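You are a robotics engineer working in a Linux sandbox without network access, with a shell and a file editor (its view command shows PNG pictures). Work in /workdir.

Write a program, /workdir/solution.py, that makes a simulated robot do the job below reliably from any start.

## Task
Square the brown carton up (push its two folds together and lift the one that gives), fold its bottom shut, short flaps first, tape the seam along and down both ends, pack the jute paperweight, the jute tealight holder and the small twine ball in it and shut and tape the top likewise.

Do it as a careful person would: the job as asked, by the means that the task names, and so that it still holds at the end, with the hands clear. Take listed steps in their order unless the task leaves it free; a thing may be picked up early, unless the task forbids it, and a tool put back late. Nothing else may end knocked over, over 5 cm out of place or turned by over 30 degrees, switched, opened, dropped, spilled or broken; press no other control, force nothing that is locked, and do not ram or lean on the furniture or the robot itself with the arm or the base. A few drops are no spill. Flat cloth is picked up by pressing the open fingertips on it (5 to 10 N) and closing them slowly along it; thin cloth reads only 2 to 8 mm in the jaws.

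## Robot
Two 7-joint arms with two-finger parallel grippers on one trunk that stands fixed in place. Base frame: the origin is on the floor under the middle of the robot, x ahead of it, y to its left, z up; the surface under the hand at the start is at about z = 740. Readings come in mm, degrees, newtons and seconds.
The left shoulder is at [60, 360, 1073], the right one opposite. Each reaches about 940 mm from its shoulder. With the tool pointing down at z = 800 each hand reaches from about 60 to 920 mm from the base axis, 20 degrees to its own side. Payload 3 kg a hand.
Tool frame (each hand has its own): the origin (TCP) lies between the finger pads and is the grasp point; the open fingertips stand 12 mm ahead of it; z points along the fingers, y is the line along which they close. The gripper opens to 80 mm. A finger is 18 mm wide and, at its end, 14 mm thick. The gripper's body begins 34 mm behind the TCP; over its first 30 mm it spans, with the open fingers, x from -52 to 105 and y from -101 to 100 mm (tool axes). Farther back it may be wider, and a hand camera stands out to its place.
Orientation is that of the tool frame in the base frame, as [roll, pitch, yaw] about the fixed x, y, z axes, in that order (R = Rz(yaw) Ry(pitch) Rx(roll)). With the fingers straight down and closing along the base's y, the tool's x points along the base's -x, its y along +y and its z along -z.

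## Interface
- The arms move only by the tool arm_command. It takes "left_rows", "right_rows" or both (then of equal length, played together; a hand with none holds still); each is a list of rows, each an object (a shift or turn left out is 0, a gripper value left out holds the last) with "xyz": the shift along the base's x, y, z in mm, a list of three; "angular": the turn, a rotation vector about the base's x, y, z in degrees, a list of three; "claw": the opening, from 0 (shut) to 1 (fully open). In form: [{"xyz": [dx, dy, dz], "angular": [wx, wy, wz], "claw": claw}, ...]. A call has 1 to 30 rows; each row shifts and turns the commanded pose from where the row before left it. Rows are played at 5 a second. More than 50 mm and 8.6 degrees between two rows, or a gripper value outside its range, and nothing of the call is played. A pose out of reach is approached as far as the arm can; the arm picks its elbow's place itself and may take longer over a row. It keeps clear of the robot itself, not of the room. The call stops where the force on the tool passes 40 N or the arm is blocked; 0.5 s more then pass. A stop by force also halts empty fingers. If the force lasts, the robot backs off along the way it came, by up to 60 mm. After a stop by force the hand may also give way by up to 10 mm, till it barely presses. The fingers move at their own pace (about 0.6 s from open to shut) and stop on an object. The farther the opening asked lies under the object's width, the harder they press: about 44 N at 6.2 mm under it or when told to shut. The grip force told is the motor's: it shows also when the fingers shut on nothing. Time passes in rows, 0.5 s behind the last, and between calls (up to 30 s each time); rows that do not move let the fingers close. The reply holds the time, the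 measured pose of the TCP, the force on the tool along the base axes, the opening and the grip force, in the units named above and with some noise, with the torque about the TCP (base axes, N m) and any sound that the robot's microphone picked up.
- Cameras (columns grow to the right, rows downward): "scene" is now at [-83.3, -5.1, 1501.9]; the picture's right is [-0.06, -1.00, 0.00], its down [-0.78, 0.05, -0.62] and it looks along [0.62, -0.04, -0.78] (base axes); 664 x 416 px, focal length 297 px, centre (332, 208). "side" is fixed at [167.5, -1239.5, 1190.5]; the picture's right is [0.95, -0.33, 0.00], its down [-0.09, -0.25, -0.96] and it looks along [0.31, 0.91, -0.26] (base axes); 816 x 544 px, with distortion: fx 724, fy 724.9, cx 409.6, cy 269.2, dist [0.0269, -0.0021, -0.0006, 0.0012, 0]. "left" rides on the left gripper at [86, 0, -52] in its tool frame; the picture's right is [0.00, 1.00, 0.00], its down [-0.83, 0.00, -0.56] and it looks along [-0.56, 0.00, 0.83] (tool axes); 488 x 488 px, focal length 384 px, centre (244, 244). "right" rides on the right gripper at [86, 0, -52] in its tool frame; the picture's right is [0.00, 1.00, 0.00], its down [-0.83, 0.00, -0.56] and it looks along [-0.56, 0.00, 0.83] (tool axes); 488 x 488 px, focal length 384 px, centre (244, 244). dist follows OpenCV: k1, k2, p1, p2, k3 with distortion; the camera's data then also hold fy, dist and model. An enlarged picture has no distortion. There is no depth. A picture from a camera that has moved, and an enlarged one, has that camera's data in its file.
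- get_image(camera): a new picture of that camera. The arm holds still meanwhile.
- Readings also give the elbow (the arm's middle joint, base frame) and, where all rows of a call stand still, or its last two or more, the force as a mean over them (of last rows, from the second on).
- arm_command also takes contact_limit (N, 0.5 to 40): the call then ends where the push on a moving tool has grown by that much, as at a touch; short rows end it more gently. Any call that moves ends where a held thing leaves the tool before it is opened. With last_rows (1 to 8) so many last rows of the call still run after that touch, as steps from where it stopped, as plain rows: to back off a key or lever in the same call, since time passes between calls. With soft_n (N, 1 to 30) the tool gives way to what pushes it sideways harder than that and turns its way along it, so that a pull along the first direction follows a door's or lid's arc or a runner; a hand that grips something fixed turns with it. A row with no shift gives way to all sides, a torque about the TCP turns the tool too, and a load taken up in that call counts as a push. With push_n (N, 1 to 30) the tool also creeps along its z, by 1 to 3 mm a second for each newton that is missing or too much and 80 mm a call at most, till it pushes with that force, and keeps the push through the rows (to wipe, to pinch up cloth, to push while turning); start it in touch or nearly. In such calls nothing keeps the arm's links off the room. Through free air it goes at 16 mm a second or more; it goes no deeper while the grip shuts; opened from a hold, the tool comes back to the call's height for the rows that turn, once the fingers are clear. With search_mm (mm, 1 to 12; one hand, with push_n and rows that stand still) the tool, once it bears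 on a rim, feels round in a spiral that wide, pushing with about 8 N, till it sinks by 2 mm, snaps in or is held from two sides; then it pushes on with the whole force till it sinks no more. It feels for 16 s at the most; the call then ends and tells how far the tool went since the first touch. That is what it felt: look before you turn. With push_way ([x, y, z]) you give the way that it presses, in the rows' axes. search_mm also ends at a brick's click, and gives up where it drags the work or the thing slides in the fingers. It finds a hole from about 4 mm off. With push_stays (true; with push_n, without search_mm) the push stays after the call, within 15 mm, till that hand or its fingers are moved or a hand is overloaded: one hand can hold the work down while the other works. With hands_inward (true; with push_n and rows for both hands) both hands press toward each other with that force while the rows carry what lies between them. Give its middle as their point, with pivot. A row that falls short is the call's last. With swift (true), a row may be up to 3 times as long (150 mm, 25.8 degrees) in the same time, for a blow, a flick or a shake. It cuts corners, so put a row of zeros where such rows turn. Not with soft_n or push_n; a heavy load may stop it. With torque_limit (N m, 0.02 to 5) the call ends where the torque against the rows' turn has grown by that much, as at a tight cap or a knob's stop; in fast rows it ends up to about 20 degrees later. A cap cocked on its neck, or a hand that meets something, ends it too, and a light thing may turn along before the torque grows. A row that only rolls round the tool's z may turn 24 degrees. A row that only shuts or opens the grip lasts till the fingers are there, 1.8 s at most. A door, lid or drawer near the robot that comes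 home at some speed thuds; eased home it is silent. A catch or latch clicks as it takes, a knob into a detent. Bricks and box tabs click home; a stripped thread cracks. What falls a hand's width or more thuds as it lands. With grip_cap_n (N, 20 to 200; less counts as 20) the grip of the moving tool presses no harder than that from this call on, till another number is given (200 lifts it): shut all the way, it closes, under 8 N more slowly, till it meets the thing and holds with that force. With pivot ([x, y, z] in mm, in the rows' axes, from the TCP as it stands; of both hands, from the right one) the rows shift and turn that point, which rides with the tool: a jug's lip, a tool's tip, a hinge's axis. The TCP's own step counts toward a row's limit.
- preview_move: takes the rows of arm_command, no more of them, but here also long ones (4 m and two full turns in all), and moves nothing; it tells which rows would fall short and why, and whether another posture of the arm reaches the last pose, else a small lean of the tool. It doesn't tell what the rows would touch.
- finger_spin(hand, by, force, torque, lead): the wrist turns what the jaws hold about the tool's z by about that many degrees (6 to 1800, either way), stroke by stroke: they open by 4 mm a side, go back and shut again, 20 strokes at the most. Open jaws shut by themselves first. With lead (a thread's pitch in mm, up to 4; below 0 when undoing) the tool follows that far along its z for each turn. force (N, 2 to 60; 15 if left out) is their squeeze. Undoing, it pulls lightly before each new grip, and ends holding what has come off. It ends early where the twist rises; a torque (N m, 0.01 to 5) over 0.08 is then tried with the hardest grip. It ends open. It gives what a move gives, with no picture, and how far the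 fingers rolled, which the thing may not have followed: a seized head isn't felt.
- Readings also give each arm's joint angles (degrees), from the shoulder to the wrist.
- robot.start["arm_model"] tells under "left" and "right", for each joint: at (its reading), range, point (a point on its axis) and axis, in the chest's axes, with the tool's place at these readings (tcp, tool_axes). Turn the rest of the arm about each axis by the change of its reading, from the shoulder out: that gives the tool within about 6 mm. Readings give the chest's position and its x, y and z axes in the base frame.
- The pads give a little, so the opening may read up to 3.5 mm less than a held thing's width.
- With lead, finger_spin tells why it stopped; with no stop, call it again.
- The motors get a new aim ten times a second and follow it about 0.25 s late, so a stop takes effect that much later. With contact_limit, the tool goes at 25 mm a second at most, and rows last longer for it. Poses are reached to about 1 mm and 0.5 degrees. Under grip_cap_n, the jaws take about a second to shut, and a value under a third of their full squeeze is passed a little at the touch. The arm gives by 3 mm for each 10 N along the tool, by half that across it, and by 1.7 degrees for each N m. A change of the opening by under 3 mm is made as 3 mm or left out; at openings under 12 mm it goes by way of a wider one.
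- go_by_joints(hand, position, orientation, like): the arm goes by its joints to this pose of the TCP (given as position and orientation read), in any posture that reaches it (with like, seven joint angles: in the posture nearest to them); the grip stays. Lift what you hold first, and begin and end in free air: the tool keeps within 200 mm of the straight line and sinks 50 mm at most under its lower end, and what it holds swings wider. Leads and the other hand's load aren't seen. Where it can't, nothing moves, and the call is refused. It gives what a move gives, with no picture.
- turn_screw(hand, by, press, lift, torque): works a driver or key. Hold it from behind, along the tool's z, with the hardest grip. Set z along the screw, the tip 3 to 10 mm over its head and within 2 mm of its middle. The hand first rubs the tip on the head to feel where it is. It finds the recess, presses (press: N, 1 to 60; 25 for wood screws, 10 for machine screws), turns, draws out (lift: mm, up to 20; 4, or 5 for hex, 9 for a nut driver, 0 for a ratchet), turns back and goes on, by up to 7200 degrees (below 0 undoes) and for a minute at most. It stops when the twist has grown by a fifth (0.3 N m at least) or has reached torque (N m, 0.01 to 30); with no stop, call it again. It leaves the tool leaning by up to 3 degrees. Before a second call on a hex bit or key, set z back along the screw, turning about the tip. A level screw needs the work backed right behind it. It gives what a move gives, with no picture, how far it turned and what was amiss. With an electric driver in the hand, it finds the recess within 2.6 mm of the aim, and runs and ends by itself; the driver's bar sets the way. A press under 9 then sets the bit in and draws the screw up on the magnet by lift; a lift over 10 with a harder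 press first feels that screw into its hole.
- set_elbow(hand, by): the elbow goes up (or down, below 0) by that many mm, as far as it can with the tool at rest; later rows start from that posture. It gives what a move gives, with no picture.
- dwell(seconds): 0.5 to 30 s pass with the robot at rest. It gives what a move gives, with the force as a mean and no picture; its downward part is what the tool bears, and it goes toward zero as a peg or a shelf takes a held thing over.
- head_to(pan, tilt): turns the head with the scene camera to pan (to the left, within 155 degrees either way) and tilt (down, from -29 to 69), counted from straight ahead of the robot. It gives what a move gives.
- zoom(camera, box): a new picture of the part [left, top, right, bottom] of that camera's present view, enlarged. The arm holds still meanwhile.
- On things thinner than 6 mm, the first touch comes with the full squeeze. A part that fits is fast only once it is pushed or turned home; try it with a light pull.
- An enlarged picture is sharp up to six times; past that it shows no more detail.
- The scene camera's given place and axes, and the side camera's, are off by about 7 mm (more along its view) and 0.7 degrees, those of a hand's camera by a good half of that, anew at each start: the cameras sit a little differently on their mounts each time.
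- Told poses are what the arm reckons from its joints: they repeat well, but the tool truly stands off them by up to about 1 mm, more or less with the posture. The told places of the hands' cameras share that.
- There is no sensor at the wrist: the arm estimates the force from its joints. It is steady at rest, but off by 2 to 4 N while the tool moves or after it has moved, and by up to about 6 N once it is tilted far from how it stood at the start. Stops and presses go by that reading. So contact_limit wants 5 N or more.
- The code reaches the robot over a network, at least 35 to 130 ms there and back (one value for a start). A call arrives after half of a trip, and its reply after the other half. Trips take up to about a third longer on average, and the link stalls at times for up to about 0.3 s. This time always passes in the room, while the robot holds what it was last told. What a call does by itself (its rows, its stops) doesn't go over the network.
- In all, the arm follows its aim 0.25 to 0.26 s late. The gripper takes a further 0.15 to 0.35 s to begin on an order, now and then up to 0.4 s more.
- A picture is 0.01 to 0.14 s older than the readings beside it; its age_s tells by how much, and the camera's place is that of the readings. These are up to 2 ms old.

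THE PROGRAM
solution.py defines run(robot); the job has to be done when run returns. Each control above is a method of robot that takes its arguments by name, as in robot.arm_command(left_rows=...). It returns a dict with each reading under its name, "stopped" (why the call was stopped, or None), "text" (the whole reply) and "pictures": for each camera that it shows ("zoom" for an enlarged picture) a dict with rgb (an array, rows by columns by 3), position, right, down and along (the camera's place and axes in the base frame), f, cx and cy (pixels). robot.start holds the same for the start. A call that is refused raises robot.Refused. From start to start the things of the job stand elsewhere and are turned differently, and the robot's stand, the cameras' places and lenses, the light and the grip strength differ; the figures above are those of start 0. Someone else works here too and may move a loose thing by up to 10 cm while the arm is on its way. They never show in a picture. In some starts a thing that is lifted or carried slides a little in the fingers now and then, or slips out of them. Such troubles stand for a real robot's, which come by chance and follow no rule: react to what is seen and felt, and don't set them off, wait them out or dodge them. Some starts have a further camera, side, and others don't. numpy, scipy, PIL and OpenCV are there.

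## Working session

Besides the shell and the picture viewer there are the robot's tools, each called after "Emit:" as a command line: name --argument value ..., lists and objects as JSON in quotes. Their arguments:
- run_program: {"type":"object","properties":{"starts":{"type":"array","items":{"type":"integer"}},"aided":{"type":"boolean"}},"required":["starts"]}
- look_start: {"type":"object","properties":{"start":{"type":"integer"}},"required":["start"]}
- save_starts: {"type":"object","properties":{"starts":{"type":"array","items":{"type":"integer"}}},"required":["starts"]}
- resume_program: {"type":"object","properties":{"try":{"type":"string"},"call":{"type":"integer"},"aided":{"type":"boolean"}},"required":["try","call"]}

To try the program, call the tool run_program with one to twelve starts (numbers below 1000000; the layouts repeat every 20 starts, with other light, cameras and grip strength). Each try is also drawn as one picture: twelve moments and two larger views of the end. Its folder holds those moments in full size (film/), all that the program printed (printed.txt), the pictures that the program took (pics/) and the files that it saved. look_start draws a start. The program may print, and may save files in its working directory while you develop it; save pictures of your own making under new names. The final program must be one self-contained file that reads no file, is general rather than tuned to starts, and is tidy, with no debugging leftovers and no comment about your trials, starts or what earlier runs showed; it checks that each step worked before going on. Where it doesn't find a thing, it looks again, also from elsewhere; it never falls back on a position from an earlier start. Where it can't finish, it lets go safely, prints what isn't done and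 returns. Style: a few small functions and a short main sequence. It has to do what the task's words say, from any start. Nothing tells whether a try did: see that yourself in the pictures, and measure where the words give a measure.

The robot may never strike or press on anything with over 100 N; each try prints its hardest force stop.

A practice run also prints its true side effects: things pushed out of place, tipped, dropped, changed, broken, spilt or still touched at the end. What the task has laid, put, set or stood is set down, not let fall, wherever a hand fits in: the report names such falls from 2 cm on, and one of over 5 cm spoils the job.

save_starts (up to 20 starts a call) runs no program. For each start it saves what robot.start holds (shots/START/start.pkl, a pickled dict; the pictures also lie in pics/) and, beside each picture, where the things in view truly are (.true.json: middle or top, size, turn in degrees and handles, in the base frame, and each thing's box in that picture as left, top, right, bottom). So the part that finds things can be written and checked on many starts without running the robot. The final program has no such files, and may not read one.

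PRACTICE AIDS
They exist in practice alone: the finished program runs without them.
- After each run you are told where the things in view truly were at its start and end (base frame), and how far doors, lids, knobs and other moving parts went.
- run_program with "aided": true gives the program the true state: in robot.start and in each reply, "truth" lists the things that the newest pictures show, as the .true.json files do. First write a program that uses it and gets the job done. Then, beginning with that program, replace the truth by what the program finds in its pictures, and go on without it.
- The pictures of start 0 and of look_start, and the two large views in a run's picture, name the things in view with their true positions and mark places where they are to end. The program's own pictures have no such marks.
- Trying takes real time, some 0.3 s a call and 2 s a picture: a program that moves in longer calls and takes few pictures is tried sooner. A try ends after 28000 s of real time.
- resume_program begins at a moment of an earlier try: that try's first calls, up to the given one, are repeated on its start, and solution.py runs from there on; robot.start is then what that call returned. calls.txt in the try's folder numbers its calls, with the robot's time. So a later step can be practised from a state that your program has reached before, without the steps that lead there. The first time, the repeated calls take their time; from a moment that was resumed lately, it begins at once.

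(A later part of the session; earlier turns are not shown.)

```bash
cd /workdir; ls; wc -l final/*.py; cat final/b.sh; cat final/mk.sh
```

```text
__pycache__
dev
final
pics
runs
shots
solution.py
start0
tools
view
  220 final/a_core.py
  185 final/b_eyes.py
  136 final/b_fit.py
  557 final/c_steps.py
   39 final/d_job.py
   75 final/shim.py
    5 final/z_aided.py
   32 final/z_exp.py
   10 final/z_main.py
    7 final/z_res.py
 1266 total
#!/bin/bash
# practice build: b.sh [main file]
cd /workdir/final; ./mk.sh a_core.py b_fit.py b_eyes.py c_steps.py d_job.py shim.py ${1:-z_aided.py}
#!/bin/bash
cd /workdir/final; cat "$@" > ../solution.py; python3 -m py_compile ../solution.py
```

```bash
cd /workdir; cat final/c_steps.py
```

```text
# ---------------------------------------------------------------- squaring the carton up

def fold_finger(side, u, height, slant, deeper=0):
    """Fingers whose inner sides touch a fold of the flat carton, leaning outwards by `slant`."""
    along, inward = lean(-Z, -side * X, slant), lean(-side * X, Z, slant)
    return tool(vec(u, 0, height) + (deeper - TIP) * along - 9 * inward, along, -X)


def on_folds(flat, angle, tilt, corner, left_slant, right_slant, overlap):
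    """Both hands on the folds of a tube opened by `angle`, tilted on its lower right `corner`."""
    left = vec(corner, 0, 3) - LONG * lean(X, Z, -tilt)
    right = vec(corner, 0, 3) + SHORT * lean(X, Z, angle - tilt)
    return {LEFT: flat @ fold_finger(-1, left[0], left[2] + 3, left_slant, 3),
            RIGHT: flat @ fold_finger(1, right[0], right[2] + 1, right_slant, overlap)}


OPENING = [(20, 0, 128, 3, 5, 7), (30, 2, 138, 8, 8, 7), (45, 7, 158, 15, 11, 7), (60, 15, 180, 20, 15, 7),
           (75, 20, 190, 22, 15, 7), (90, 25, 200, 25, 15, 7), (105, 30, 200, 30, 15, 7), (122, 35, 200, 39, 15, 7)]
EASING = [(112, 26, 200, 35, 13, 14), (105, 20, 200, 32, 10, 18), (98, 14, 200, 30, 6, 20), (91, 8, 200, 27, 3, 20),
          (84, 3, 200, 24, 0, 20), (78, 1.5, 200, 20, 0, 20), (68, 1.5, 200, 20, 0, 20)]
STANDING_JOINTS = [40, 10, 40, 124, -80, 75, -60]


def slide_clear(arms, eyes):
    """Slide the flat carton under the fingertips till both its folds can be reached."""
    def pressing(side, height):
        return tool(vec(10 + 100 * side, 0, height + TIP), -Z, side * X)

    for _ in range(4):
        flat, goal = eyes.flat(), eyes.flat_place
        move, turn = step_between(flat @ shift(85), goal @ shift(85))
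        if abs(move[0]) < 15 and abs(move[1]) < 12 and abs(turn[2]) < 3:
            return flat
        arms.move(both(flat, pressing, 260), jaws=60)
        arms.move(both(flat, pressing, 60))
        arms.move(both(flat, pressing, 20), contact_limit=12)
        arms.settle()
        for hand in HANDS:
            arms.press(hand, -Z, 3)
        path = [blend(flat, goal, share) @ np.linalg.inv(flat) for share in np.linspace(0, 1, 7)[1:]]
        arms.move(*({hand: moved @ arms.aim[hand] for hand in HANDS} for moved in path), step=8, turn=2)
        arms.rise(60, *HANDS)
        arms.park(LEFT)
        arms.rise(240, RIGHT)
        eyes.carton = goal
    raise Trouble("the flat carton did not slide clear")


def crack_open(arms, flat):
    """Push the folds of the flat carton together and lift the right one, which gives."""
    def at_folds(height):
        return {LEFT: flat @ fold_finger(-1, -128, height + 1, -5), RIGHT: flat @ fold_finger(1, 297, height + 2, 0)}

    def squeeze(force, lift, rows):
        arms.move({LEFT: arms.aim[LEFT], RIGHT: shift(z=lift) @ arms.aim[RIGHT]},
                  step=lift / rows + 0.001, hands_inward=True, push_n=force)

    arms.move(at_folds(240), jaws=64)
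    arms.move(at_folds(70))
    arms.settle()
    require(not arms.move(at_folds(0), contact_limit=10), "something was in the way at the folds")
    for force in (12, 18, 22, 26, 30, 30):
        squeeze(force, 3, 6)
    squeeze(20, 30, 10)


def follow_folds(arms, flat, stages, **pace):
    """Lead the folds through stages; a jolt that stops the arms once is gone through."""
    for stage in stages:
        try:
            arms.move(on_folds(flat, *stage), **pace)
        except Trouble:
            arms.move(on_folds(flat, *stage), **pace)


def apart(hands, flat, gap, height):
    return {hand: rigid(SIDE[hand] * gap * flat[:3, 0] + height * Z) @ hands[hand] for hand in HANDS}


def square_up(arms, eyes):
    """Open the carton into a tube, bend its creases past square and turn its bottom to the left hand."""
    flat = eyes.lying() if eyes.touched else eyes.carton
    if eyes.angle > 55:
        return
    if eyes.angle > 12:
        hands = on_folds(flat, eyes.angle, 0, 120, 3, 5, 12)
        arms.move(apart(hands, flat, 12, 250), apart(hands, flat, 12, 0), jaws=64)
    else:
        flat = slide_clear(arms, eyes)
        eyes.touched = True
        crack_open(arms, flat)
    stages = [(max(angle, eyes.angle + 12), *others) for angle, *others in OPENING]
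    turned = place(flat[0, 3], eyes.flat_place[1, 3] - 200, TABLE, -105) @ shift(-200)
    eyes.carton, eyes.angle = flat @ shift(60), 45
    follow_folds(arms, flat, stages, step=4, turn=2)
    arms.move(*(on_folds(blend(flat, turned, share), *OPENING[-1]) for share in (0.33, 0.67, 1)), step=6, turn=2)
    eyes.carton, eyes.angle = turned @ shift(115), 75
    arms.wait(8)
    follow_folds(arms, turned, EASING, step=8, turn=4)
    arms.move(apart(arms.aim, turned, 20, 50))
    arms.park(*HANDS)
    eyes.lying()
    require(eyes.angle > 55, "the carton did not open")


def push_left(arms, eyes):
    """The lying tube's pose, after pushing it to where the left hand can take it."""
    tube = eyes.lying()
    way = eyes.flat_place[1, 3] - 25 - tube[1, 3]
    if way < 35:
        return tube
    start, end = on_folds(tube, eyes.angle, 0, 136, 0, 0, 24), on_folds(tube, 88, 0, 120 - way, 0, 0, 24)
    arms.park(LEFT)
    arms.go(RIGHT, shift(z=120) @ start[RIGHT], start[RIGHT], jaws=64)
    arms.go(RIGHT, end[RIGHT], step=8)
    arms.go(RIGHT, apart(end, tube, 30, 40)[RIGHT])
    eyes.carton = tube @ shift(15 - way)
    return eyes.lying()


def stand_up(arms, eyes):
    """Take the lying tube by its left bottom flap and tip it on end, at the work place."""
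    lying, wall, edge = push_left(arms, eyes), lean(X, Z, eyes.angle), shift(y=136)
    pinch = tool(vec(-121.5, -125, 2) + 95 * wall, lean(Y, -wall, 20), wall)
    clear, goal = lying @ pinch @ shift(z=-50), eyes.work @ shift(-85 * wall[0], -85 * wall[2], 0)
    arms.grip(40, LEFT)
    arms.swing(LEFT, shift(z=200) @ clear, STANDING_JOINTS)
    arms.go(LEFT, clear)
    require(not arms.go(LEFT, lying @ pinch, contact_limit=8), "the hand met the carton")
    arms.grip(0, LEFT)
    require(arms.width(LEFT) > 0.5, "the left bottom flap was missed")
    arms.go(LEFT, *(shift(z=18 * share) @ blend(lying @ edge, goal, share) @ spin(X, -90 * share)
                    @ np.linalg.inv(edge) @ pinch for share in np.linspace(0, 1, 19)[1:]), step=25)
    arms.settle(LEFT)
    arms.press(LEFT, -Z, 2)
    arms.grip(32, LEFT)
    arms.rise(50, LEFT)
    arms.park(LEFT)
    eyes.carton = shift(z=RIM_BOTTOM - TABLE) @ eyes.work
    eyes.open_box(RIGHT, bend=30)


def flap_pinch(side, angle, height):
    """Fingers from above on a short flap of the standing tube."""
    return tool(vec(121.5 * side, 0, height), -Z, -lean(X, Y, angle))


def set_square(arms, eyes):
    """Take both short flaps and set the standing tube down square at the work place."""
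    tube = eyes.open_box(RIGHT, bend=30)
    goal = shift(z=RIM_BOTTOM - TABLE) @ eyes.work
    arms.move(both(tube, flap_pinch, eyes.angle, 160), jaws=40)
    arms.move(both(tube, flap_pinch, eyes.angle, 62), step=20)
    arms.grip(0, *HANDS)
    require(min(map(arms.width, HANDS)) > 0.5, "a short flap was missed")
    arms.move(both(tube, flap_pinch, eyes.angle, 67), both(goal, flap_pinch, 90, 67),
              both(goal, flap_pinch, 90, 62), step=15, turn=4)
    arms.grip(32, *HANDS)
    arms.move(both(goal, flap_pinch, 90, 160))
    eyes.carton, eyes.angle = goal, 90
    eyes.open_box(bend=30)
    require(abs(eyes.angle - 90) < 9, "the carton is not square")
    eyes.angle = 90


# ---------------------------------------------------------------- folding the flaps

def short_finger(side, u, height):
    """An open hand, straight down, with its inner fingertip `u` from the middle."""
    return tool(vec(side * (u + 47), 22, height + TIP), -Z, -Y)


def long_pinch(side, angle, back=0):
    """The left hand on the near long flap's corner or the right on the far one's, folded by `angle`."""
    flap = lean(Z, -side * Y, angle)
    along = lean(-flap, -side * X, 62)
    return tool(vec(108 * side, 87 * side, 0) + 66 * flap - back * along, along, side * flap - X)


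def fingertips(point, along, camera):
    """A leaning hand whose lowest fingertip edge is at `point`."""
    return tool(point + 9 * np.hypot(*along[:2]) * Z - TIP * along, along, camera)


def fold_short_flaps(arms, box):
    """Bend both short flaps well past flat at once, so that they stay nearly shut."""
    def fingers(*path):
        return (both(box, short_finger, u, height) for u, height in path)

    arms.move(*fingers((150, 146)), jaws=80)
    arms.move(*fingers((145, 58)))
    arms.move(*fingers((128, 58), (110, 56), (90, 50), (76, 40), (68, 21), (66, -4), (68, -19), (74, -33)), step=8)
    arms.wait(10)
    arms.move(*fingers((66, -4), (66, 41)), step=15)
    arms.move(*fingers((120, 166)))


def fold_long_flaps(arms, box, start):
    """Fold the long flaps in from the angle `start`; the near one leads, so as to keep the short ones down."""
    def holding(height, v=-26):
        return box @ fingertips(vec(0, v, height), lean(-Z, -Y, 30), -Y)

    def pinch(hand):
        arms.go(hand, box @ long_pinch(SIDE[hand], start), step=20)
        arms.grip(0, hand)
        require(arms.width(hand) > 0.5, "a long flap was missed")

    def fold(hand, first, last):
        arms.go(hand, *(box @ long_pinch(SIDE[hand], angle) for angle in np.linspace(first, last, 15)[1:]))

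    arms.go(LEFT, box @ long_pinch(-1, start, 70), jaws=32 + start)
    arms.go(RIGHT, holding(130), jaws=80)
    arms.go(RIGHT, holding(30), holding(-6), step=20)
    pinch(LEFT)
    fold(LEFT, start, 38)
    arms.go(RIGHT, holding(30, -12), holding(140, 0), box @ short_finger(1, 150, 190))
    arms.go(RIGHT, box @ long_pinch(1, start, 70), jaws=32 + start)
    pinch(RIGHT)
    fold(LEFT, 38, 60)
    fold(RIGHT, start, 60)
    arms.move(*(both(box, long_pinch, angle) for angle in (65, 70, 75)))
    arms.wait(6)
    arms.move(*(both(box, long_pinch, angle) for angle in range(70, 44, -5)))
    arms.grip(16, *HANDS)
    arms.move(both(box, long_pinch, 45, 50), both(shift(z=80) @ box, long_pinch, 45, 130))
    arms.park(RIGHT)


def set_creases(arms, box):
    """Keep both long flaps pressed shut for a while, so that they spring back less."""
    def straddling(height):
        return box @ fingertips(vec(-35, 0, height), lean(-Z, X, 20), -X)

    arms.go(LEFT, straddling(150), straddling(70), jaws=76)
    arms.go(LEFT, straddling(-3), step=8)
    arms.wait(10)
    arms.go(LEFT, straddling(130), step=20)


def shut(arms, eyes):
    """Fold the flaps in, short ones first; a second go takes the long ones as they stand."""
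    if eyes.flaps is None:
        fold_short_flaps(arms, eyes.open_box())
        eyes.flaps = 0
    box = eyes.shut_box()
    if eyes.flaps < 35:
        start, eyes.flaps = eyes.flaps * (eyes.flaps > 12), 25
        fold_long_flaps(arms, box, start)
    eyes.flaps = 50
    set_creases(arms, box)
    eyes.shut_box()
    require(eyes.flaps > 38, "the long flaps stand up")


# ---------------------------------------------------------------- taping

GUN_GRIP = tool(2.5 * Z, lean(-Z, X, 19.5), -X)
ROLLER_IN_HAND = np.linalg.inv(GUN_GRIP) @ rigid(ROLLER)
STRIP = [(u, 0, 2) for u in range(10, 120, 20)] + [(END, 0, -depth) for depth in (12, 30, 50)]
LIFT = shift(60, 0, 150)        # up and outwards: straight up, the wrist comes too near the shoulder
CROSSWISE_JOINTS, ASKEW_JOINTS = [55, 5, 10, 130, -95, 35, -145], [30, 20, 10, 115, 90, 28, -20]


def roller(u, height, slope, v=0):
    """The hand that has the gun's roller at (u, v, height), its handle `slope` over the seam."""
    x, y = lean(-X, -Z, slope), lean(-X, Z, 90 - slope)
    return rigid((u, v, height), np.column_stack([x, y, Y])) @ np.linalg.inv(ROLLER_IN_HAND)


def near_flap_finger(angle, gap):
    """The open left hand astride the near crease, its upper pad on the flap, which is folded by `angle`."""
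    pad = vec(-30, -86, gap + 1.5) + 38 * lean(Z, Y, angle)
    return tool(pad, lean(-Z, lean(Y, X, 18), 48), lean(X, -Y, 18)) @ shift(0, 40, -TIP)


def grasp_gun(arms, grip, width=22, force=200):
    """Take the gun from above where it is `width` wide."""
    arms.go(RIGHT, LIFT @ grip, shift(z=45) @ grip, jaws=width + 22)
    require(not arms.go(RIGHT, shift(z=4) @ grip, contact_limit=10), "the hand met the gun")
    arms.go(RIGHT, grip)
    arms.grip(0, RIGHT, force=force)
    arms.wait()
    require(abs(arms.width(RIGHT) / width - 1) < 0.12, "the gun was missed")


def release_gun(arms):
    arms.grip(min(80, arms.width(RIGHT) + 22), RIGHT)
    arms.go(RIGHT, arms.aim[RIGHT] @ shift(z=-50))
    arms.park(RIGHT)


def drag_gun(arms, gun, home):
    """Drag the gun to its place and turn it, by a quarter at most, the way it lay there."""
    turn = np.clip(yaw_of(np.linalg.inv(gun) @ home), -90, 90)
    way = np.sign(np.cos(np.radians(yaw_of(gun) + turn / 2 - 20)))
    grip = tool(vec(-25, 0, 2.5), lean(-Z, -X, 20 * gun[0, 0]), -way * X)
    grasp_gun(arms, gun @ grip)
    arms.go(RIGHT, shift(z=4) @ gun @ grip, place(*home[:3, 3] + 4 * Z, yaw_of(gun) + turn) @ grip, step=15, turn=5)
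    release_gun(arms)


def right_gun(arms, gun, home):
    """Lift the overturned gun by the end of its handle, so that it hangs, and lay it down on its other side."""
    def on_nose(frame, way, angle, tilt):
        return frame @ tool(vec(182, 0, 2.5) + 280 * lean(-X, Z, angle), lean(-Z, X, tilt), -way * X)

    goal = home @ place(50, 0, 0, -30)
    above = shift(z=50) @ on_nose(goal, -1, 75, 35)
    grasp_gun(arms, on_nose(gun, 1, 0, -15), force=20)
    arms.go(RIGHT, *(on_nose(gun, 1, angle, -15) for angle in range(10, 71, 10)), shift(z=50) @ on_nose(gun, 1, 75, 0),
            place(*above[:3, 3], 60) @ tool(0 * Z, -Z, -X), above)
    arms.go(RIGHT, *(on_nose(goal, -1, angle, angle / 2) for angle in range(70, -1, -10)), step=20)
    release_gun(arms)


def topple_gun(arms, gun, home):
    """Take the gun, which stands on edge, by its roll, bring it to its place and tip it over there."""
    grip, side = tool(vec(-18, 0, 58), lean(-Z, X, 10), -X), -np.sign(gun[0, 1] + gun[1, 1])
    goal, foot = rigid(carried(home, vec(120, -45, 6)), gun[:3, :3]), shift(0, 30 * side, -30)
    grasp_gun(arms, gun @ grip, width=55)
    arms.go(RIGHT, shift(z=6) @ gun @ grip, goal @ grip,
            goal @ foot @ spin(X, -45 * side) @ np.linalg.inv(foot) @ grip, step=15, turn=5)
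    release_gun(arms)


def gun_at_home(arms, eyes):
    """The gun's pose, after bringing it back to its place if it has fallen or been moved."""
    for _ in range(6):
        gun, shape = eyes.gun()
        move, turn = map(np.linalg.norm, step_between(gun, eyes.gun_home))
        if shape in ON_EDGE:
            topple_gun(arms, gun, eyes.gun_home)
        elif move > 35 or turn > 20:
            drag_gun(arms, gun, eyes.gun_home)
        elif shape is OVERTURNED:
            right_gun(arms, gun, eyes.gun_home)
        else:
            return gun
    raise Trouble("the gun did not get back to its place")


def hold_shut(arms, box):
    """Shut the near long flap with the left hand and bear on it, so that the carton stays put."""
    arms.grip(80, LEFT)
    arms.swing(LEFT, box @ near_flap_finger(48, 170), ASKEW_JOINTS if box[0, 0] < -0.4 else CROSSWISE_JOINTS)
    arms.go(LEFT, box @ near_flap_finger(48, 40))
    arms.settle(LEFT)
    arms.go(LEFT, *(box @ near_flap_finger(angle, 0) for angle in range(50, 91, 10)), step=10)
    arms.press(LEFT, -Z, 5.5)


def lay_tape(arms, box):
    """Roll up the left end, along the seam and down the right end, and cut the tape there."""
    def roll(*path, **options):
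        arms.go(RIGHT, *(box @ roller(*stage) for stage in path), **options)

    def press(way, give):
        arms.settle(RIGHT)
        start = (np.linalg.inv(box) @ arms.aim[RIGHT] @ ROLLER_IN_HAND)[:3, 3]
        depth = arms.press(RIGHT, box[:3, :3] @ way, give, ROLLER_IN_HAND[:3, 3])
        return start + depth * way

    roll((230, 120, 60), (60, 85, 80, 10), (-160, 80, 84, 10), (-165, 20, 84), (-150, -46, 84))
    arms.settle(RIGHT)
    roll((-143, -46, 84))
    u = press(X, 7.5)[0]
    roll((u + 3.5, -4, 84), step=6)
    roll((-143, 10, 84), (-143, 75, 84, 10), (-104, 75, 84, 17), step=20)
    arms.settle(RIGHT)
    roll((-104, 45, 84, 9), (-104, 19, 84), step=8)
    height = 19 - arms.press(RIGHT, -Z, 3)
    roll((-90, height, 80), (118, height, 80), step=8)
    roll((124, 20, 80), *((144, 20, slope) for slope in range(80, 13, -11)), (144, -5, 14), step=20)
    u = press(-X, 3)[0]
    roll((u, -46, 14), step=6)
    arms.heard = ""
    roll((u + 3, -46, 25), (u + 5, -46, 36), (u + 6, -46, 47))
    for depth in range(0, 20, 3):
        roll((u + 5 - depth, -46, 58))
        if "snap" in arms.heard:
            break
    roll((190, -46, 58), step=10)
    require("snap" in arms.heard, "the tape was not cut")


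def put_gun_back(arms, box, grip):
    """Carry the gun over the carton's right end and lay it down at its place."""
    arms.settle(RIGHT)
    if arms.holds(RIGHT):
        arms.rise(max(0, box[2, 3] + 280 - arms.aim[RIGHT][2, 3]), RIGHT, exact=False)
        arms.go(RIGHT, box @ roller(260, 110, 64), exact=False)
        arms.go(RIGHT, LIFT @ grip, shift(z=25) @ grip)
        arms.go(RIGHT, grip, contact_limit=12)
        arms.grip(44, RIGHT)
        arms.go(RIGHT, LIFT @ grip)
    arms.park(RIGHT)


def flank_finger(side, reach):
    """Open fingers along a long wall: the left hand's on the near one, the right's on the far one."""
    return fingertips(vec(20 * side - 10, side * (reach + 9), -35), lean(-Z, -side * Y, 10), side * Y)


def turn_to(arms, eyes, yaw):
    """Turn the carton on the table between both hands, unless it already points that way."""
    box = eyes.shut_box()
    goal = shift(25 * (yaw < -90)) @ place(*eyes.work[:2, 3], box[2, 3], yaw)
    if abs(yaw_of(np.linalg.inv(goal) @ box)) < 20:
        return box
    arms.park(LEFT)
    above = shift(z=1080 - box[2, 3]) @ box
    arms.go(RIGHT, above @ tool(vec(250, 130, 0), -Z, X))
    arms.move(both(above, flank_finger, 130))
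    arms.move(both(shift(z=70) @ box, flank_finger, 120), both(box, flank_finger, 110), jaws=80)
    arms.settle()
    arms.move(*(both(blend(box, goal, share), flank_finger, FLANK - 1.5) for share in np.linspace(0, 1, 13)),
              step=10, turn=4)
    arms.move(both(goal, flank_finger, 120), both(shift(z=70) @ goal, flank_finger, 130))
    arms.park(LEFT)
    arms.park(RIGHT)
    eyes.carton = goal
    return eyes.shut_box()


def tape(arms, eyes):
    """Tape the seam; a carton too far off for the gun to cross it is turned askew meanwhile."""
    box = turn_to(arms, eyes, np.interp(eyes.work[0, 3], [500, 505, 545, 585], [-90, -130, -147, -157]))
    grip = gun_at_home(arms, eyes) @ GUN_GRIP
    hold = box @ shift(np.clip(box[1, 3] + 240, -50, 0))        # keeps the left wrist off the right shoulder
    grasp_gun(arms, grip)
    hold_shut(arms, hold)
    try:
        arms.go(RIGHT, LIFT @ grip)
        lay_tape(arms, box)
    finally:
        for _ in range(2):
            with suppress(Trouble):
                put_gun_back(arms, box, eyes.gun_home @ GUN_GRIP)
        arms.go(LEFT, hold @ near_flap_finger(90, 20), hold @ shift(-20, -40) @ near_flap_finger(90, 170))
        arms.park(LEFT)
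        eyes.flaps = 70
    require(not arms.holds(RIGHT), "the gun was not put down")
    require(eyes.tape_on(turn_to(arms, eyes, -90), STRIP), "the tape has a gap")


# ---------------------------------------------------------------- turning the carton over

def end_finger(side, reach, height, roll):
    """Fingertips on an end wall; the camera is down at a roll of 180 and up at 0."""
    slant = 13 * np.cos(np.radians(roll))
    along, camera = lean(-side * X, -Z, slant), lean(Z, -side * X, slant)
    tips = tool(9 * abs(along[2]) * side * X - TIP * along, along, camera)
    return shift(side * reach, 0, height) @ spin(X, roll) @ tips


def turn_over(arms, eyes):
    """Take the carton between the fingertips of both hands and roll it upright."""
    start, goal = shift(z=TABLE - RIM_BOTTOM) @ eyes.shut_box(), eyes.work

    def carrying(share):
        height = np.interp(share, [0, 0.15, 0.75, 1], [105, 185, 185, 94])
        return both(blend(start, goal, min(1, 2 * share)), end_finger, 119, height, 180 * (1 - share))

    arms.move(both(start, short_finger, 210, 320), jaws=40)
    arms.move(both(start, end_finger, 175, 200, 180), both(start, end_finger, 129, 140, 180),
              both(start, end_finger, 129, 105, 180))
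    arms.settle()
    arms.move(carrying(0), step=4)
    arms.move(*map(carrying, np.linspace(0, 1, 21)[1:]), step=20)
    arms.move(both(goal, end_finger, 119, 86, 0), both(goal, end_finger, 135, 86, 0), step=4)
    arms.move(both(goal, end_finger, 175, 220, 0), both(goal, short_finger, 210, 320))
    arms.park(*HANDS)
    eyes.carton, eyes.flaps = shift(z=RIM_TOP - TABLE) @ goal, None
    tail = [(END, 0, TABLE - RIM_TOP + height) for height in (14, 32)]
    require(eyes.tape_on(eyes.open_box(), tail), "the taped bottom is not down")


# ---------------------------------------------------------------- packing

FLOOR = 748.0 - RIM_TOP
THINGS = {PAPERWEIGHT: -1, HOLDER: 1, BALL: -0.5}   # the end of the carton that each goes to
GRIP_HEIGHT = 28
HAND_OUTLINE = np.vstack(np.linspace([(-20, -100, -34), (20, -100, -34), (-52, 0, -62)],
                                     [(-20, 100, -34), (20, 100, -34), (108, 0, -64)], 21))


def inside(u, height, roll=0):
    """The left hand in the open carton, `height` over its floor; the lean keeps the wrist off the flaps."""
    return shift(u, 21, FLOOR + height) @ spin(Y, -roll) @ tool(vec(0, 0, 0), lean(-Z, -Y, 5), -Y)


def room_beside(box, points):
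    """How far the nearest of some points lies outside the carton's walls."""
    return (abs(carried(np.linalg.inv(box), points)[..., :2]) - (END, FLANK)).max(axis=-1).min()


def grip_on(box, spot, turns):
    """The left hand on a thing, and its slant: it leans to reach far, and turns and leans to keep off the carton."""
    least = np.interp(np.linalg.norm(spot[:2, 3] - SHOULDER[LEFT][:2]), [750, 870], [-5, 30])
    grips = [(spot @ spin(Z, turn) @ tool(GRIP_HEIGHT * Z, lean(-Z, X, slant), -X), slant)
             for slant in (least, 30) for turn in sorted(turns, key=abs)]
    return max(grips, key=lambda grip: min(10, room_beside(box, carried(grip[0], HAND_OUTLINE))))


def draw_clear(arms, box, spot):
    """Draw the paperweight under the fingertips away from the carton's left end."""
    u = (np.linalg.inv(box) @ spot)[0, 3]
    hand = place(*spot[:3, 3], yaw_of(box)) @ tool(vec(-15, 0, 52), lean(-Z, X, 12), -X)
    arms.go(LEFT, shift(z=190) @ hand, hand, jaws=20)
    arms.settle(LEFT)
    arms.press(LEFT, -Z, 3)
    arms.go(LEFT, rigid((-END - 125 - u) * box[:3, 0]) @ arms.aim[LEFT], step=8)
    arms.rise(190, LEFT)


def pack(arms, eyes, thing):
    """Set a thing down in the carton, as near its end of it as the hand fits."""
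    end, box, spot = THINGS[thing], eyes.open_box(), eyes.thing(thing)
    if room_beside(box, spot[:3, 3]) < 0:
        return
    grip, slant = grip_on(box, spot, (0, -15, 15) if thing is PAPERWEIGHT else range(-75, 76, 5))
    if room_beside(box, carried(grip, HAND_OUTLINE)) < 0 and thing is PAPERWEIGHT:
        draw_clear(arms, box, spot)
        raise Trouble(f"the {thing.name} lay too near the carton")
    log("   grip", round(slant), round(yaw_of(np.linalg.inv(spot) @ grip @ spin(Z, 180))), round(room_beside(box, carried(grip, HAND_OUTLINE))))
    arms.go(LEFT, shift(z=200) @ grip, shift(z=130) @ grip, jaws=80)
    require(not arms.go(LEFT, grip, contact_limit=10), f"the hand met something beside the {thing.name}")
    arms.grip(0, LEFT, force=25)
    require(25 < arms.width(LEFT) < 70, f"the {thing.name} was missed")
    try:
        arms.go(LEFT, shift(z=210) @ grip, box @ inside(-180, 240), box @ inside(0, 240))
        arms.settle(LEFT)
        arms.go(LEFT, box @ inside(0, 60), box @ inside(20 * end, GRIP_HEIGHT + 11 + slant / 2), step=20)
        arms.press(LEFT, -Z, 2.5)
        require(arms.width(LEFT) > 25, f"the {thing.name} slipped out")
    except Trouble:
        hand = arms.pose(LEFT)
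        eyes.things[thing] = place(*hand[:2, 3], TABLE + 5, 0)
        if np.any(abs((np.linalg.inv(box) @ hand)[:2, 3]) > (100, 65)):
            raise
    arms.grip(62, LEFT)
    arms.go(LEFT, box @ inside(18 * end, 62), box @ inside(0, 70), box @ inside(0, 260))


def push_aside(arms, eyes, thing):
    """Push a packed thing on to its end of the carton with the back of a finger."""
    box, end = eyes.carton, THINGS[thing]
    entry, roll = (-30, -13) if end > 0 else (26, 7)
    arms.go(LEFT, box @ inside(0, 260), box @ inside(0, 70), jaws=0)
    arms.go(LEFT, box @ inside(entry, 60, roll), box @ inside(entry, 42, roll),
            box @ inside(-19 * end, 28), box @ inside(2 * end, 28, min(0, 10 * end)), step=6, turn=3)
    arms.grip(80, LEFT)
    require(arms.width(LEFT) > 70, f"the {thing.name} did not make room")
    arms.grip(60, LEFT)
    arms.go(LEFT, box @ inside(0, 70), box @ inside(0, 260))
```

```bash
cd /workdir; cat final/a_core.py final/d_job.py final/shim.py final/z_main.py final/z_aided.py final/z_exp.py
```

```text
"""Square a flat carton up, shut and tape its bottom, pack three things, shut and tape its top.

Poses are 4 x 4 matrices in mm. A carton's frame has x along its seam (to the robot's right),
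y across it (away from the robot) and z up. The gun's has its origin where the handle is gripped,
x along the handle to the roller and z up when it lies on the table.
"""
from contextlib import suppress
from functools import partial

import cv2
import numpy as np
from scipy.optimize import least_squares
from scipy.spatial.transform import Rotation

X, Y, Z = np.eye(3)
LEFT, RIGHT = HANDS = ("left", "right")
SIDE = {LEFT: -1, RIGHT: 1}

TABLE = 740.0
LONG, SHORT, WALL, FLAP = 240.0, 170.0, 101.0, 85.0
END, FLANK = 123.5, 88.5                    # from the carton's middle to its outer faces
RIM_BOTTOM, RIM_TOP = 927.0, 843.5          # height of the long flaps' creases, on end and upright
GUN_HEIGHT = TABLE + 30.5                   # of the gun's middle when it lies on the table
ROLLER = np.array([182.0, -33.0, 0.0])      # in the gun's frame
TIP = 12.0                                  # of the fingers, ahead of the TCP
SHOULDER = {LEFT: np.array([60.0, 360, 1073]), RIGHT: np.array([60.0, -360, 1073])}
WRIST, REACH = -207 * Z, 765.0              # in the tool's frame, and how far from the shoulder it may go


class Trouble(Exception):
    """A step did not go as it should."""


def require(condition, complaint):
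    if not condition:
        raise Trouble(complaint)


# ---------------------------------------------------------------- geometry

def vec(*values):
    return np.array(values, float)


def unit(vector):
    return vector / np.linalg.norm(vector)


def lean(start, towards, degrees):
    """The direction `start`, turned by some degrees towards another at right angles to it."""
    return start * np.cos(np.radians(degrees)) + towards * np.sin(np.radians(degrees))


def rigid(point=(0, 0, 0), rotation=np.eye(3)):
    pose = np.eye(4)
    pose[:3, :3], pose[:3, 3] = rotation, point
    return pose


def shift(x=0, y=0, z=0):
    return rigid((x, y, z))


def spin(axis, degrees):
    return rigid(rotation=Rotation.from_rotvec(axis * degrees, degrees=True).as_matrix())


def place(x, y, z, yaw):
    return shift(x, y, z) @ spin(Z, yaw)


def carried(pose, points):
    return points @ pose[:3, :3].T + pose[:3, 3]


def yaw_of(pose):
    return np.degrees(np.arctan2(pose[1, 0], pose[0, 0]))


def tool(point, along, camera):
    """A hand with its TCP at `point`, its fingers `along` and its camera towards `camera`."""
    camera = unit(camera - along * (camera @ along))
    return rigid(point, np.column_stack([camera, np.cross(along, camera), along]))


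def step_between(start, end):
    """The shift and the rotation vector (degrees) from one pose to another."""
    turn = Rotation.from_matrix(end[:3, :3] @ start[:3, :3].T)
    return end[:3, 3] - start[:3, 3], turn.as_rotvec(degrees=True)


def blend(start, end, share):
    move, turn = step_between(start, end)
    return rigid(start[:3, 3] + move * share, spin(turn, share)[:3, :3] @ start[:3, :3])


def both(frame, pose_of, *values, **named):
    """One pose for each hand, from a function of the hand's side."""
    return {hand: frame @ pose_of(SIDE[hand], *values, **named) for hand in HANDS}


# ---------------------------------------------------------------- the arms

PARKED = {hand: tool(vec(350, -600 * SIDE[hand], 1080), -Z, -X) for hand in HANDS}
PARKED_JOINTS = [-13, -33, -25, 148, -15, 63, -27]


class Arms:
    """The robot, moved by absolute poses."""

    def __init__(self, robot):
        self.robot, self.readings, self.aim, self.heard = robot, dict(robot.start), {}, ""
        self.settle()

    def call(self, control, **arguments):
        try:
            reply = getattr(self.robot, control)(**arguments)
        except self.robot.Refused as refusal:
            raise Trouble(f"a move was refused ({refusal})") from None
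        self.readings.update(reply)
        self.heard += reply["text"].partition("heard:")[2].partition("\n")[0]
        return reply

    def pose(self, hand):
        turn = Rotation.from_euler("xyz", self.readings[hand + "_orientation"], degrees=True)
        return rigid(self.readings[hand + "_position"], turn.as_matrix())

    def force(self, hand):
        return vec(*self.readings[hand + "_force"])

    def width(self, hand):
        return self.readings[hand + "_gripper_width"]

    def holds(self, hand):
        return self.width(hand) > 15 and self.readings[hand + "_gripper_force"] > 8

    def wait(self, seconds=0.5):
        self.call("dwell", seconds=seconds)

    def settle(self, *hands):
        """Take the measured poses as the aims; only right for hands that touch nothing."""
        self.wait()
        self.aim.update({hand: self.pose(hand) for hand in hands or HANDS})

    def grip(self, opening, *hands, force=200):
        rows = {hand + "_rows": [{"claw": opening / 80}] for hand in hands}
        require(any(not self.call("arm_command", **rows, grip_cap_n=force)["stopped"] for _ in range(2)),
                "the jaws were stopped")

    def move(self, *stages, step=40, turn=7, jaws=None, exact=True, **options):
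        """Go in straight lines through stages, each {hand: pose}, by `step` mm a row at most.

        Low over the table a hand sinks so slowly that it cannot strike hard.
        """
        aims, rows = dict(self.aim), []
        for stage in stages:
            steps = {hand: step_between(aims[hand], pose) for hand, pose in stage.items()}
            count = int(np.ceil(max(max(np.linalg.norm(move) / step, np.linalg.norm(by) / turn, 0.1,
                                        -move[2] / 14 * (stage[hand][2, 3] < 1030))
                                    for hand, (move, by) in steps.items())))
            rows += [{hand: {"xyz": (move / count).tolist(), "angular": (by / count).tolist()}
                      for hand, (move, by) in steps.items()}] * count
            aims.update(stage)
        hands = [hand for hand in HANDS if any(hand in stage for stage in stages)]
        claw = {} if jaws is None else {"claw": jaws / 80}
        for first in range(0, len(rows), 30):
            played = {hand + "_rows": [{**row.get(hand, {}), **claw} for row in rows[first:first + 30]]
                      for hand in hands}
            stopped = self.call("arm_command", **played, **options)["stopped"]
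            if stopped:
                break
        if stopped or "push_n" in options:
            aims.update({hand: self.pose(hand) for hand in hands})
        self.aim = aims
        require(not stopped or "contact_limit" in options, f"the arm was stopped ({stopped})")
        for hand in hands:
            move, by = map(np.linalg.norm, step_between(self.aim[hand], self.pose(hand)))
            require(move < 15 and by < 8 or not exact, f"the {hand} hand fell short")
        return stopped

    def go(self, hand, *poses, **options):
        return self.move(*({hand: pose} for pose in poses), **options)

    def rise(self, height, *hands, **options):
        self.move({hand: shift(z=height) @ self.aim[hand] for hand in hands}, **options)

    def press(self, hand, way, give, point=(0, 0, 0), reach=32):
        """Push along `way` till a point that rides with the tool lags by `give` mm or lags no further.

        The arm's lag tells small forces better than the force reading does. Returns how far the aim went.
        """
        start, depth, lags = self.aim[hand], 0.0, [0, 0]
        while True:
            lags.append(way @ ((self.aim[hand] - self.pose(hand)) @ vec(*point, 1))[:3])
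            if lags[-1] > give - 0.5 or give / 2 < lags[-1] < lags[-3] + 0.4:
                return depth
            depth += give - lags[-1]
            require(depth < reach, f"the {hand} hand met nothing to press on")
            self.go(hand, *[rigid(way * depth) @ start] * 3, step=3)

    def swing(self, hand, pose, joints):
        """Go to a pose in free air, in the posture nearest to `joints`; where refused, come nearer first."""
        angles = Rotation.from_matrix(pose[:3, :3]).as_euler("xyz", degrees=True)
        for turned in (0, 0, 0.5, 0.5):
            with suppress(Trouble):
                self.call("go_by_joints", hand=hand, position=pose[:3, 3].tolist(),
                          orientation=angles.tolist(), like=joints)
                self.aim[hand] = self.pose(hand)
                break
            nearer = np.maximum(blend(self.aim[hand], pose, 0.5)[:3, 3], (450, -np.inf, 1080))
            self.go(hand, rigid(nearer, blend(self.aim[hand], pose, turned)[:3, :3]), exact=False)
        self.go(hand, pose)

    def park(self, *hands):
        """Go straight up over everything on the table, then aside."""
        hands = [hand for hand in hands if np.linalg.norm(self.aim[hand] - PARKED[hand]) > 10]
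        for hand in hands:
            self.rise(max(0, 1080 - self.aim[hand][2, 3]), hand, exact=False)
        for hand in hands:
            self.swing(hand, PARKED[hand], PARKED_JOINTS)


# ---------------------------------------------------------------- the job

STEPS = [("find the things", lambda arms, eyes: eyes.survey()),
         ("square the carton up", square_up), ("stand it on end", stand_up), ("set it square", set_square),
         ("fold its bottom shut", shut), ("tape its bottom", tape), ("put the gun back", gun_at_home),
         ("turn the carton over", turn_over),
         ("pack the paperweight", partial(pack, thing=PAPERWEIGHT)),
         ("push it aside", partial(push_aside, thing=PAPERWEIGHT)),
         ("pack the tealight holder", partial(pack, thing=HOLDER)),
         ("push it aside", partial(push_aside, thing=HOLDER)),
         ("pack the twine ball", partial(pack, thing=BALL)),
         ("fold the top shut", shut), ("tape the top", tape), ("put the gun back", gun_at_home)]


def let_go(arms):
    """Set down what a hand holds, open the hands, draw them back and park them."""
    for hand in (RIGHT, LEFT):
        with suppress(Trouble):
            arms.settle(hand)
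            if arms.holds(hand) and arms.aim[hand][2, 3] > TABLE + 45:
                arms.rise(TABLE + 30 - arms.aim[hand][2, 3], hand, contact_limit=8)
        with suppress(Trouble):
            arms.grip(min(80, arms.width(hand) + 16), hand)
            arms.go(hand, arms.aim[hand] @ shift(z=-30))
        with suppress(Trouble):
            arms.park(hand)


def attempt(arms, eyes, step):
    for _ in range(5):
        try:
            step(arms, eyes)
            return True
        except Trouble as trouble:
            print(f"Trouble: {trouble}.")
            let_go(arms)
    return False


# ---------------------------------------------------------------- practice only
import sys as _sys
np.set_printoptions(precision=1, suppress=True, linewidth=200)
def log(*a):
    with open('log.txt','a') as f: print(*a,file=f)
TRUTH={}; NEW={}; COUNT=[0]
def angles():
    o=' '.join(''.join(w[0] for w in n.split()[2:]).replace('f','F',1 if n.split()[2]=='front' else 0)+f'={t["now"]:.0f}' for n,t in sorted(NEW.items()) if 'now' in t and n.startswith('brown') and abs(t['now'])>=3 and abs(t['now']-90)>1.5 and 'back wall' not in n and 'left wall' not in n)
    c=NEW.get('brown carton')
    o+=''.join(' %s%s'%(n.split()[1][:3],np.array(NEW[n]['centre']).astype(int)) for n in (t.name for t in THINGS) if n in NEW and NEW[n]['centre'][1]<-40 and NEW[n]['centre'][2]<800)
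    return o+(' C%s y%.0f t%.0f'%(np.array(c['centre']).astype(int),c['yaw'],c['tilt']) if c else '')
_call=Arms.call
def call(self,control,**k):
    COUNT[0]+=1
    try: r=_call(self,control,**k)
    except Trouble as e: log(COUNT[0],'REFUSED',control,k.get('hand'),np.array(k.get('position',0)).round(),str(e)[19:90]); raise
    if r.get('truth'):
        NEW.clear(); NEW.update({t['name']:t for t in r['truth']}); TRUTH.update(NEW)
    f=_sys._getframe(1); st=[]
    while f and f.f_code.co_name!='run':
        if not f.f_code.co_name.startswith('<') and not isinstance(f.f_locals.get('self'),Arms): st.append(f'{f.f_code.co_name}:{f.f_lineno}')
        f=f.f_back
    hs=[h for h in HANDS if h+'_rows' in k or k.get('hand')==h] if control!='dwell' else HANDS
    o=' '.join(f'{h[0].upper()}{self.pose(h)[:3,3].round().astype(int)} F{self.force(h).round().astype(int)} w{self.width(h):.1f}' for h in hs)
    t=r.get('text',''); ex=(' HEARD '+t.split('heard:')[1].split('\n')[0][:30] if 'heard:' in t else '')+(' STOP '+r['stopped'][:90] if r.get('stopped') else '')
    log(' '.join(f'{COUNT[0]} {st[0] if st else ""} {control[:3]} {o} | {angles()}{ex}'.split()).replace('[ ','['))
    with open('joints.txt','a') as f: print(COUNT[0],self.readings['left_joint angles'],self.readings['right_joint angles'],file=f)
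    return r
Arms.call=call
_press=Arms.press
def press(self,*a,**k):
    d=_press(self,*a,**k); log('   pressed %.1f'%d,'g',self.readings[a[0]+'_gripper_force'],'T',(vec(*self.readings[a[0]+'_wrist_torque'])*100).astype(int)); return d
Arms.press=press


def true_state(shape,state):
    n=shape.name; c=NEW.get('brown carton'); rw=NEW.get('brown carton right wall') or NEW.get('brown carton left wall')
    if n=='flat carton' and 'brown carton back wall' in NEW:
        t=NEW['brown carton back wall']; V=-unit(vec(*t['axis'][:2],0)); return state_of(place(*t['centre'][:2],TABLE,np.degrees(np.arctan2(-V[0],V[1])))@shift(-170),2)
    if n=='opened carton' and c and rw: return vec(*c['centre'][:2],TABLE,c['yaw'],rw['now'])
    if n in('open carton','folded carton') and c and rw:
        return state_of(place(*c['centre'][:2],state[2],c['yaw'])@rigid(lean(X,Y,rw['now'])*87)@shift(y=0 if state[2]>900 else -174),rw['now'] if n[0]=='o' else state[4])
    if n=='tape gun' and 'red tape gun' in NEW:
        g=NEW['red tape gun']; return state_of(place(*g['centre'][:2],GUN_HEIGHT,g['yaw'])@shift(-41.5,-17))
    t=NEW.get({'board':'project board'}.get(n,n))
    if t: return vec(*t['centre'][:2],state[2],t['yaw'] if n in('board','jute paperweight') else state[3],0)
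_fit=View.fit
def fit(self,shape,guess,spread):
    st,sc=_fit(self,shape,guess,spread); t=true_state(shape,vec(*guess)); e=''
    if t is not None:
        e=st-t; e[3]=(e[3]+90)%180-90
    log('   fit',shape.name,'%.2f'%sc,st.round(),'err',e)
    with open('fits.txt','a') as f: print(COUNT[0],repr(shape.name),list(map(float,guess)),list(map(float,spread)),st.tolist(),None if t is None else t.tolist(),self.eye.tolist(),int(self.rgb.sum(dtype=float)),sep='|',file=f)
    return st,sc
View.fit=fit
def keep(eyes):
    eyes.new=1
    import pickle; pickle.dump({k:(v if k!='things' else {s.name:p for s,p in v.items()}) for k,v in vars(eyes).items() if k!='arms'},open('eyes_%d.pkl'%COUNT[0],'wb'))
def resumed(robot,path):
    import pickle; arms=Arms(robot); eyes=Eyes(arms); d=pickle.loads(path); vars(eyes).update(d)
    eyes.flaps=d.get('flaps') or None
    if 'new' not in d: eyes.gun_home=eyes.gun_home@shift(-182,33); eyes.new=1
    pass; eyes.things={s:d['things'][s.name] for s in THINGS}
    return arms,eyes
def rest(arms,eyes,begin=0,end=99):
    for i,(name,st) in list(enumerate(STEPS))[begin:end]:
        log('== step',i,'at call',COUNT[0]); keep(eyes)
        if not attempt(arms,eyes,st): log('GAVE UP',i); print('GAVE UP',i); return
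        if i==0: log('   offsets',eyes.offsets[LEFT],eyes.offsets[RIGHT],'work',eyes.work[:2,3],'flat',(eyes.flat_place@shift(85))[:2,3])
    log('== end at call',COUNT[0]); keep(eyes); return True
_let_go=let_go
def let_go(arms):
    log('TROUBLE',_sys.exc_info()[1]); _let_go(arms)


def run(robot):
    arms = Arms(robot)
    eyes = Eyes(arms)
    for number, (_, step) in enumerate(STEPS):
        if not attempt(arms, eyes, step):
            print("Not done:", ", ".join(name for name, _ in STEPS[number:]))
            return
    print("The carton is packed, shut and taped.")


def run(robot):
    arms = Arms(robot); eyes = Eyes(arms)
    rest(arms, eyes)


def plant(arms,eyes,thing,gap,v,parallel):
    box,spot=eyes.open_box(),eyes.thing(thing)
    t=tool(28*Z,lean(-Z,X,0 if parallel else 30),-X); grip=spot@t
    arms.go(LEFT,shift(z=130)@grip,grip,jaws=80); arms.grip(0,LEFT,force=25)
    goal=box@shift(-END-(125 if parallel else gap),v,TABLE-RIM_TOP)@spin(Z,90*parallel)
    eyes.things[thing]=place(*goal[:2,3],TABLE+5,0)
    arms.go(LEFT,shift(z=210)@grip,shift(z=210)@goal@t,shift(z=16)@goal@t); arms.settle(LEFT); arms.press(LEFT,-Z,2)
    arms.grip(75,LEFT); arms.rise(200,LEFT)
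    if parallel:
        def p(g,h): return box@shift(-END-g,v,TABLE-RIM_TOP)@tool(h*Z,lean(-Z,X,20),-X)
        arms.go(LEFT,p(185,220),jaws=30); arms.go(LEFT,p(185,30)); arms.go(LEFT,p(gap+40,30),step=10); arms.go(LEFT,p(gap+70,30),p(gap+70,220))
        eyes.things[thing]=place(*(box@shift(-END-gap,v))[:2,3],TABLE+5,0)
    arms.park(LEFT)


def run(robot):
    arms=Arms(robot); eyes=Eyes(arms)
    rs=np.random.default_rng(int(np.sum(robot.start['pictures']['scene']['rgb'],dtype=np.int64)))
    k=int(np.sum(robot.start['pictures']['scene']['rgb'],dtype=np.int64))%7; k=(1,2,3,4,5,7,10)[k]; n=[0]; ff=follow_folds
    def broken(arms,flat,stages,**pace):
        for st in stages:
            ff(arms,flat,[st],**pace); n[0]+=1
            if n[0]==k: log('ABORT after',k); raise Trouble('practice')
    globals()['follow_folds']=broken
    if not rest(arms,eyes,0,8): return
    for thing,i,j in((PAPERWEIGHT,8,10),(HOLDER,10,12),(BALL,12,13)):
        parallel=thing is PAPERWEIGHT and rs.random()<0.67
        gap=rs.choice([29,29,45,70])+24*(thing is PAPERWEIGHT and not parallel); v=rs.uniform(-50,60)
        log('PLANT',thing.name,gap,round(v),parallel)
        if not attempt(arms,eyes,partial(plant,thing=thing,gap=gap,v=v,parallel=parallel)) or not rest(arms,eyes,i,j): return
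```

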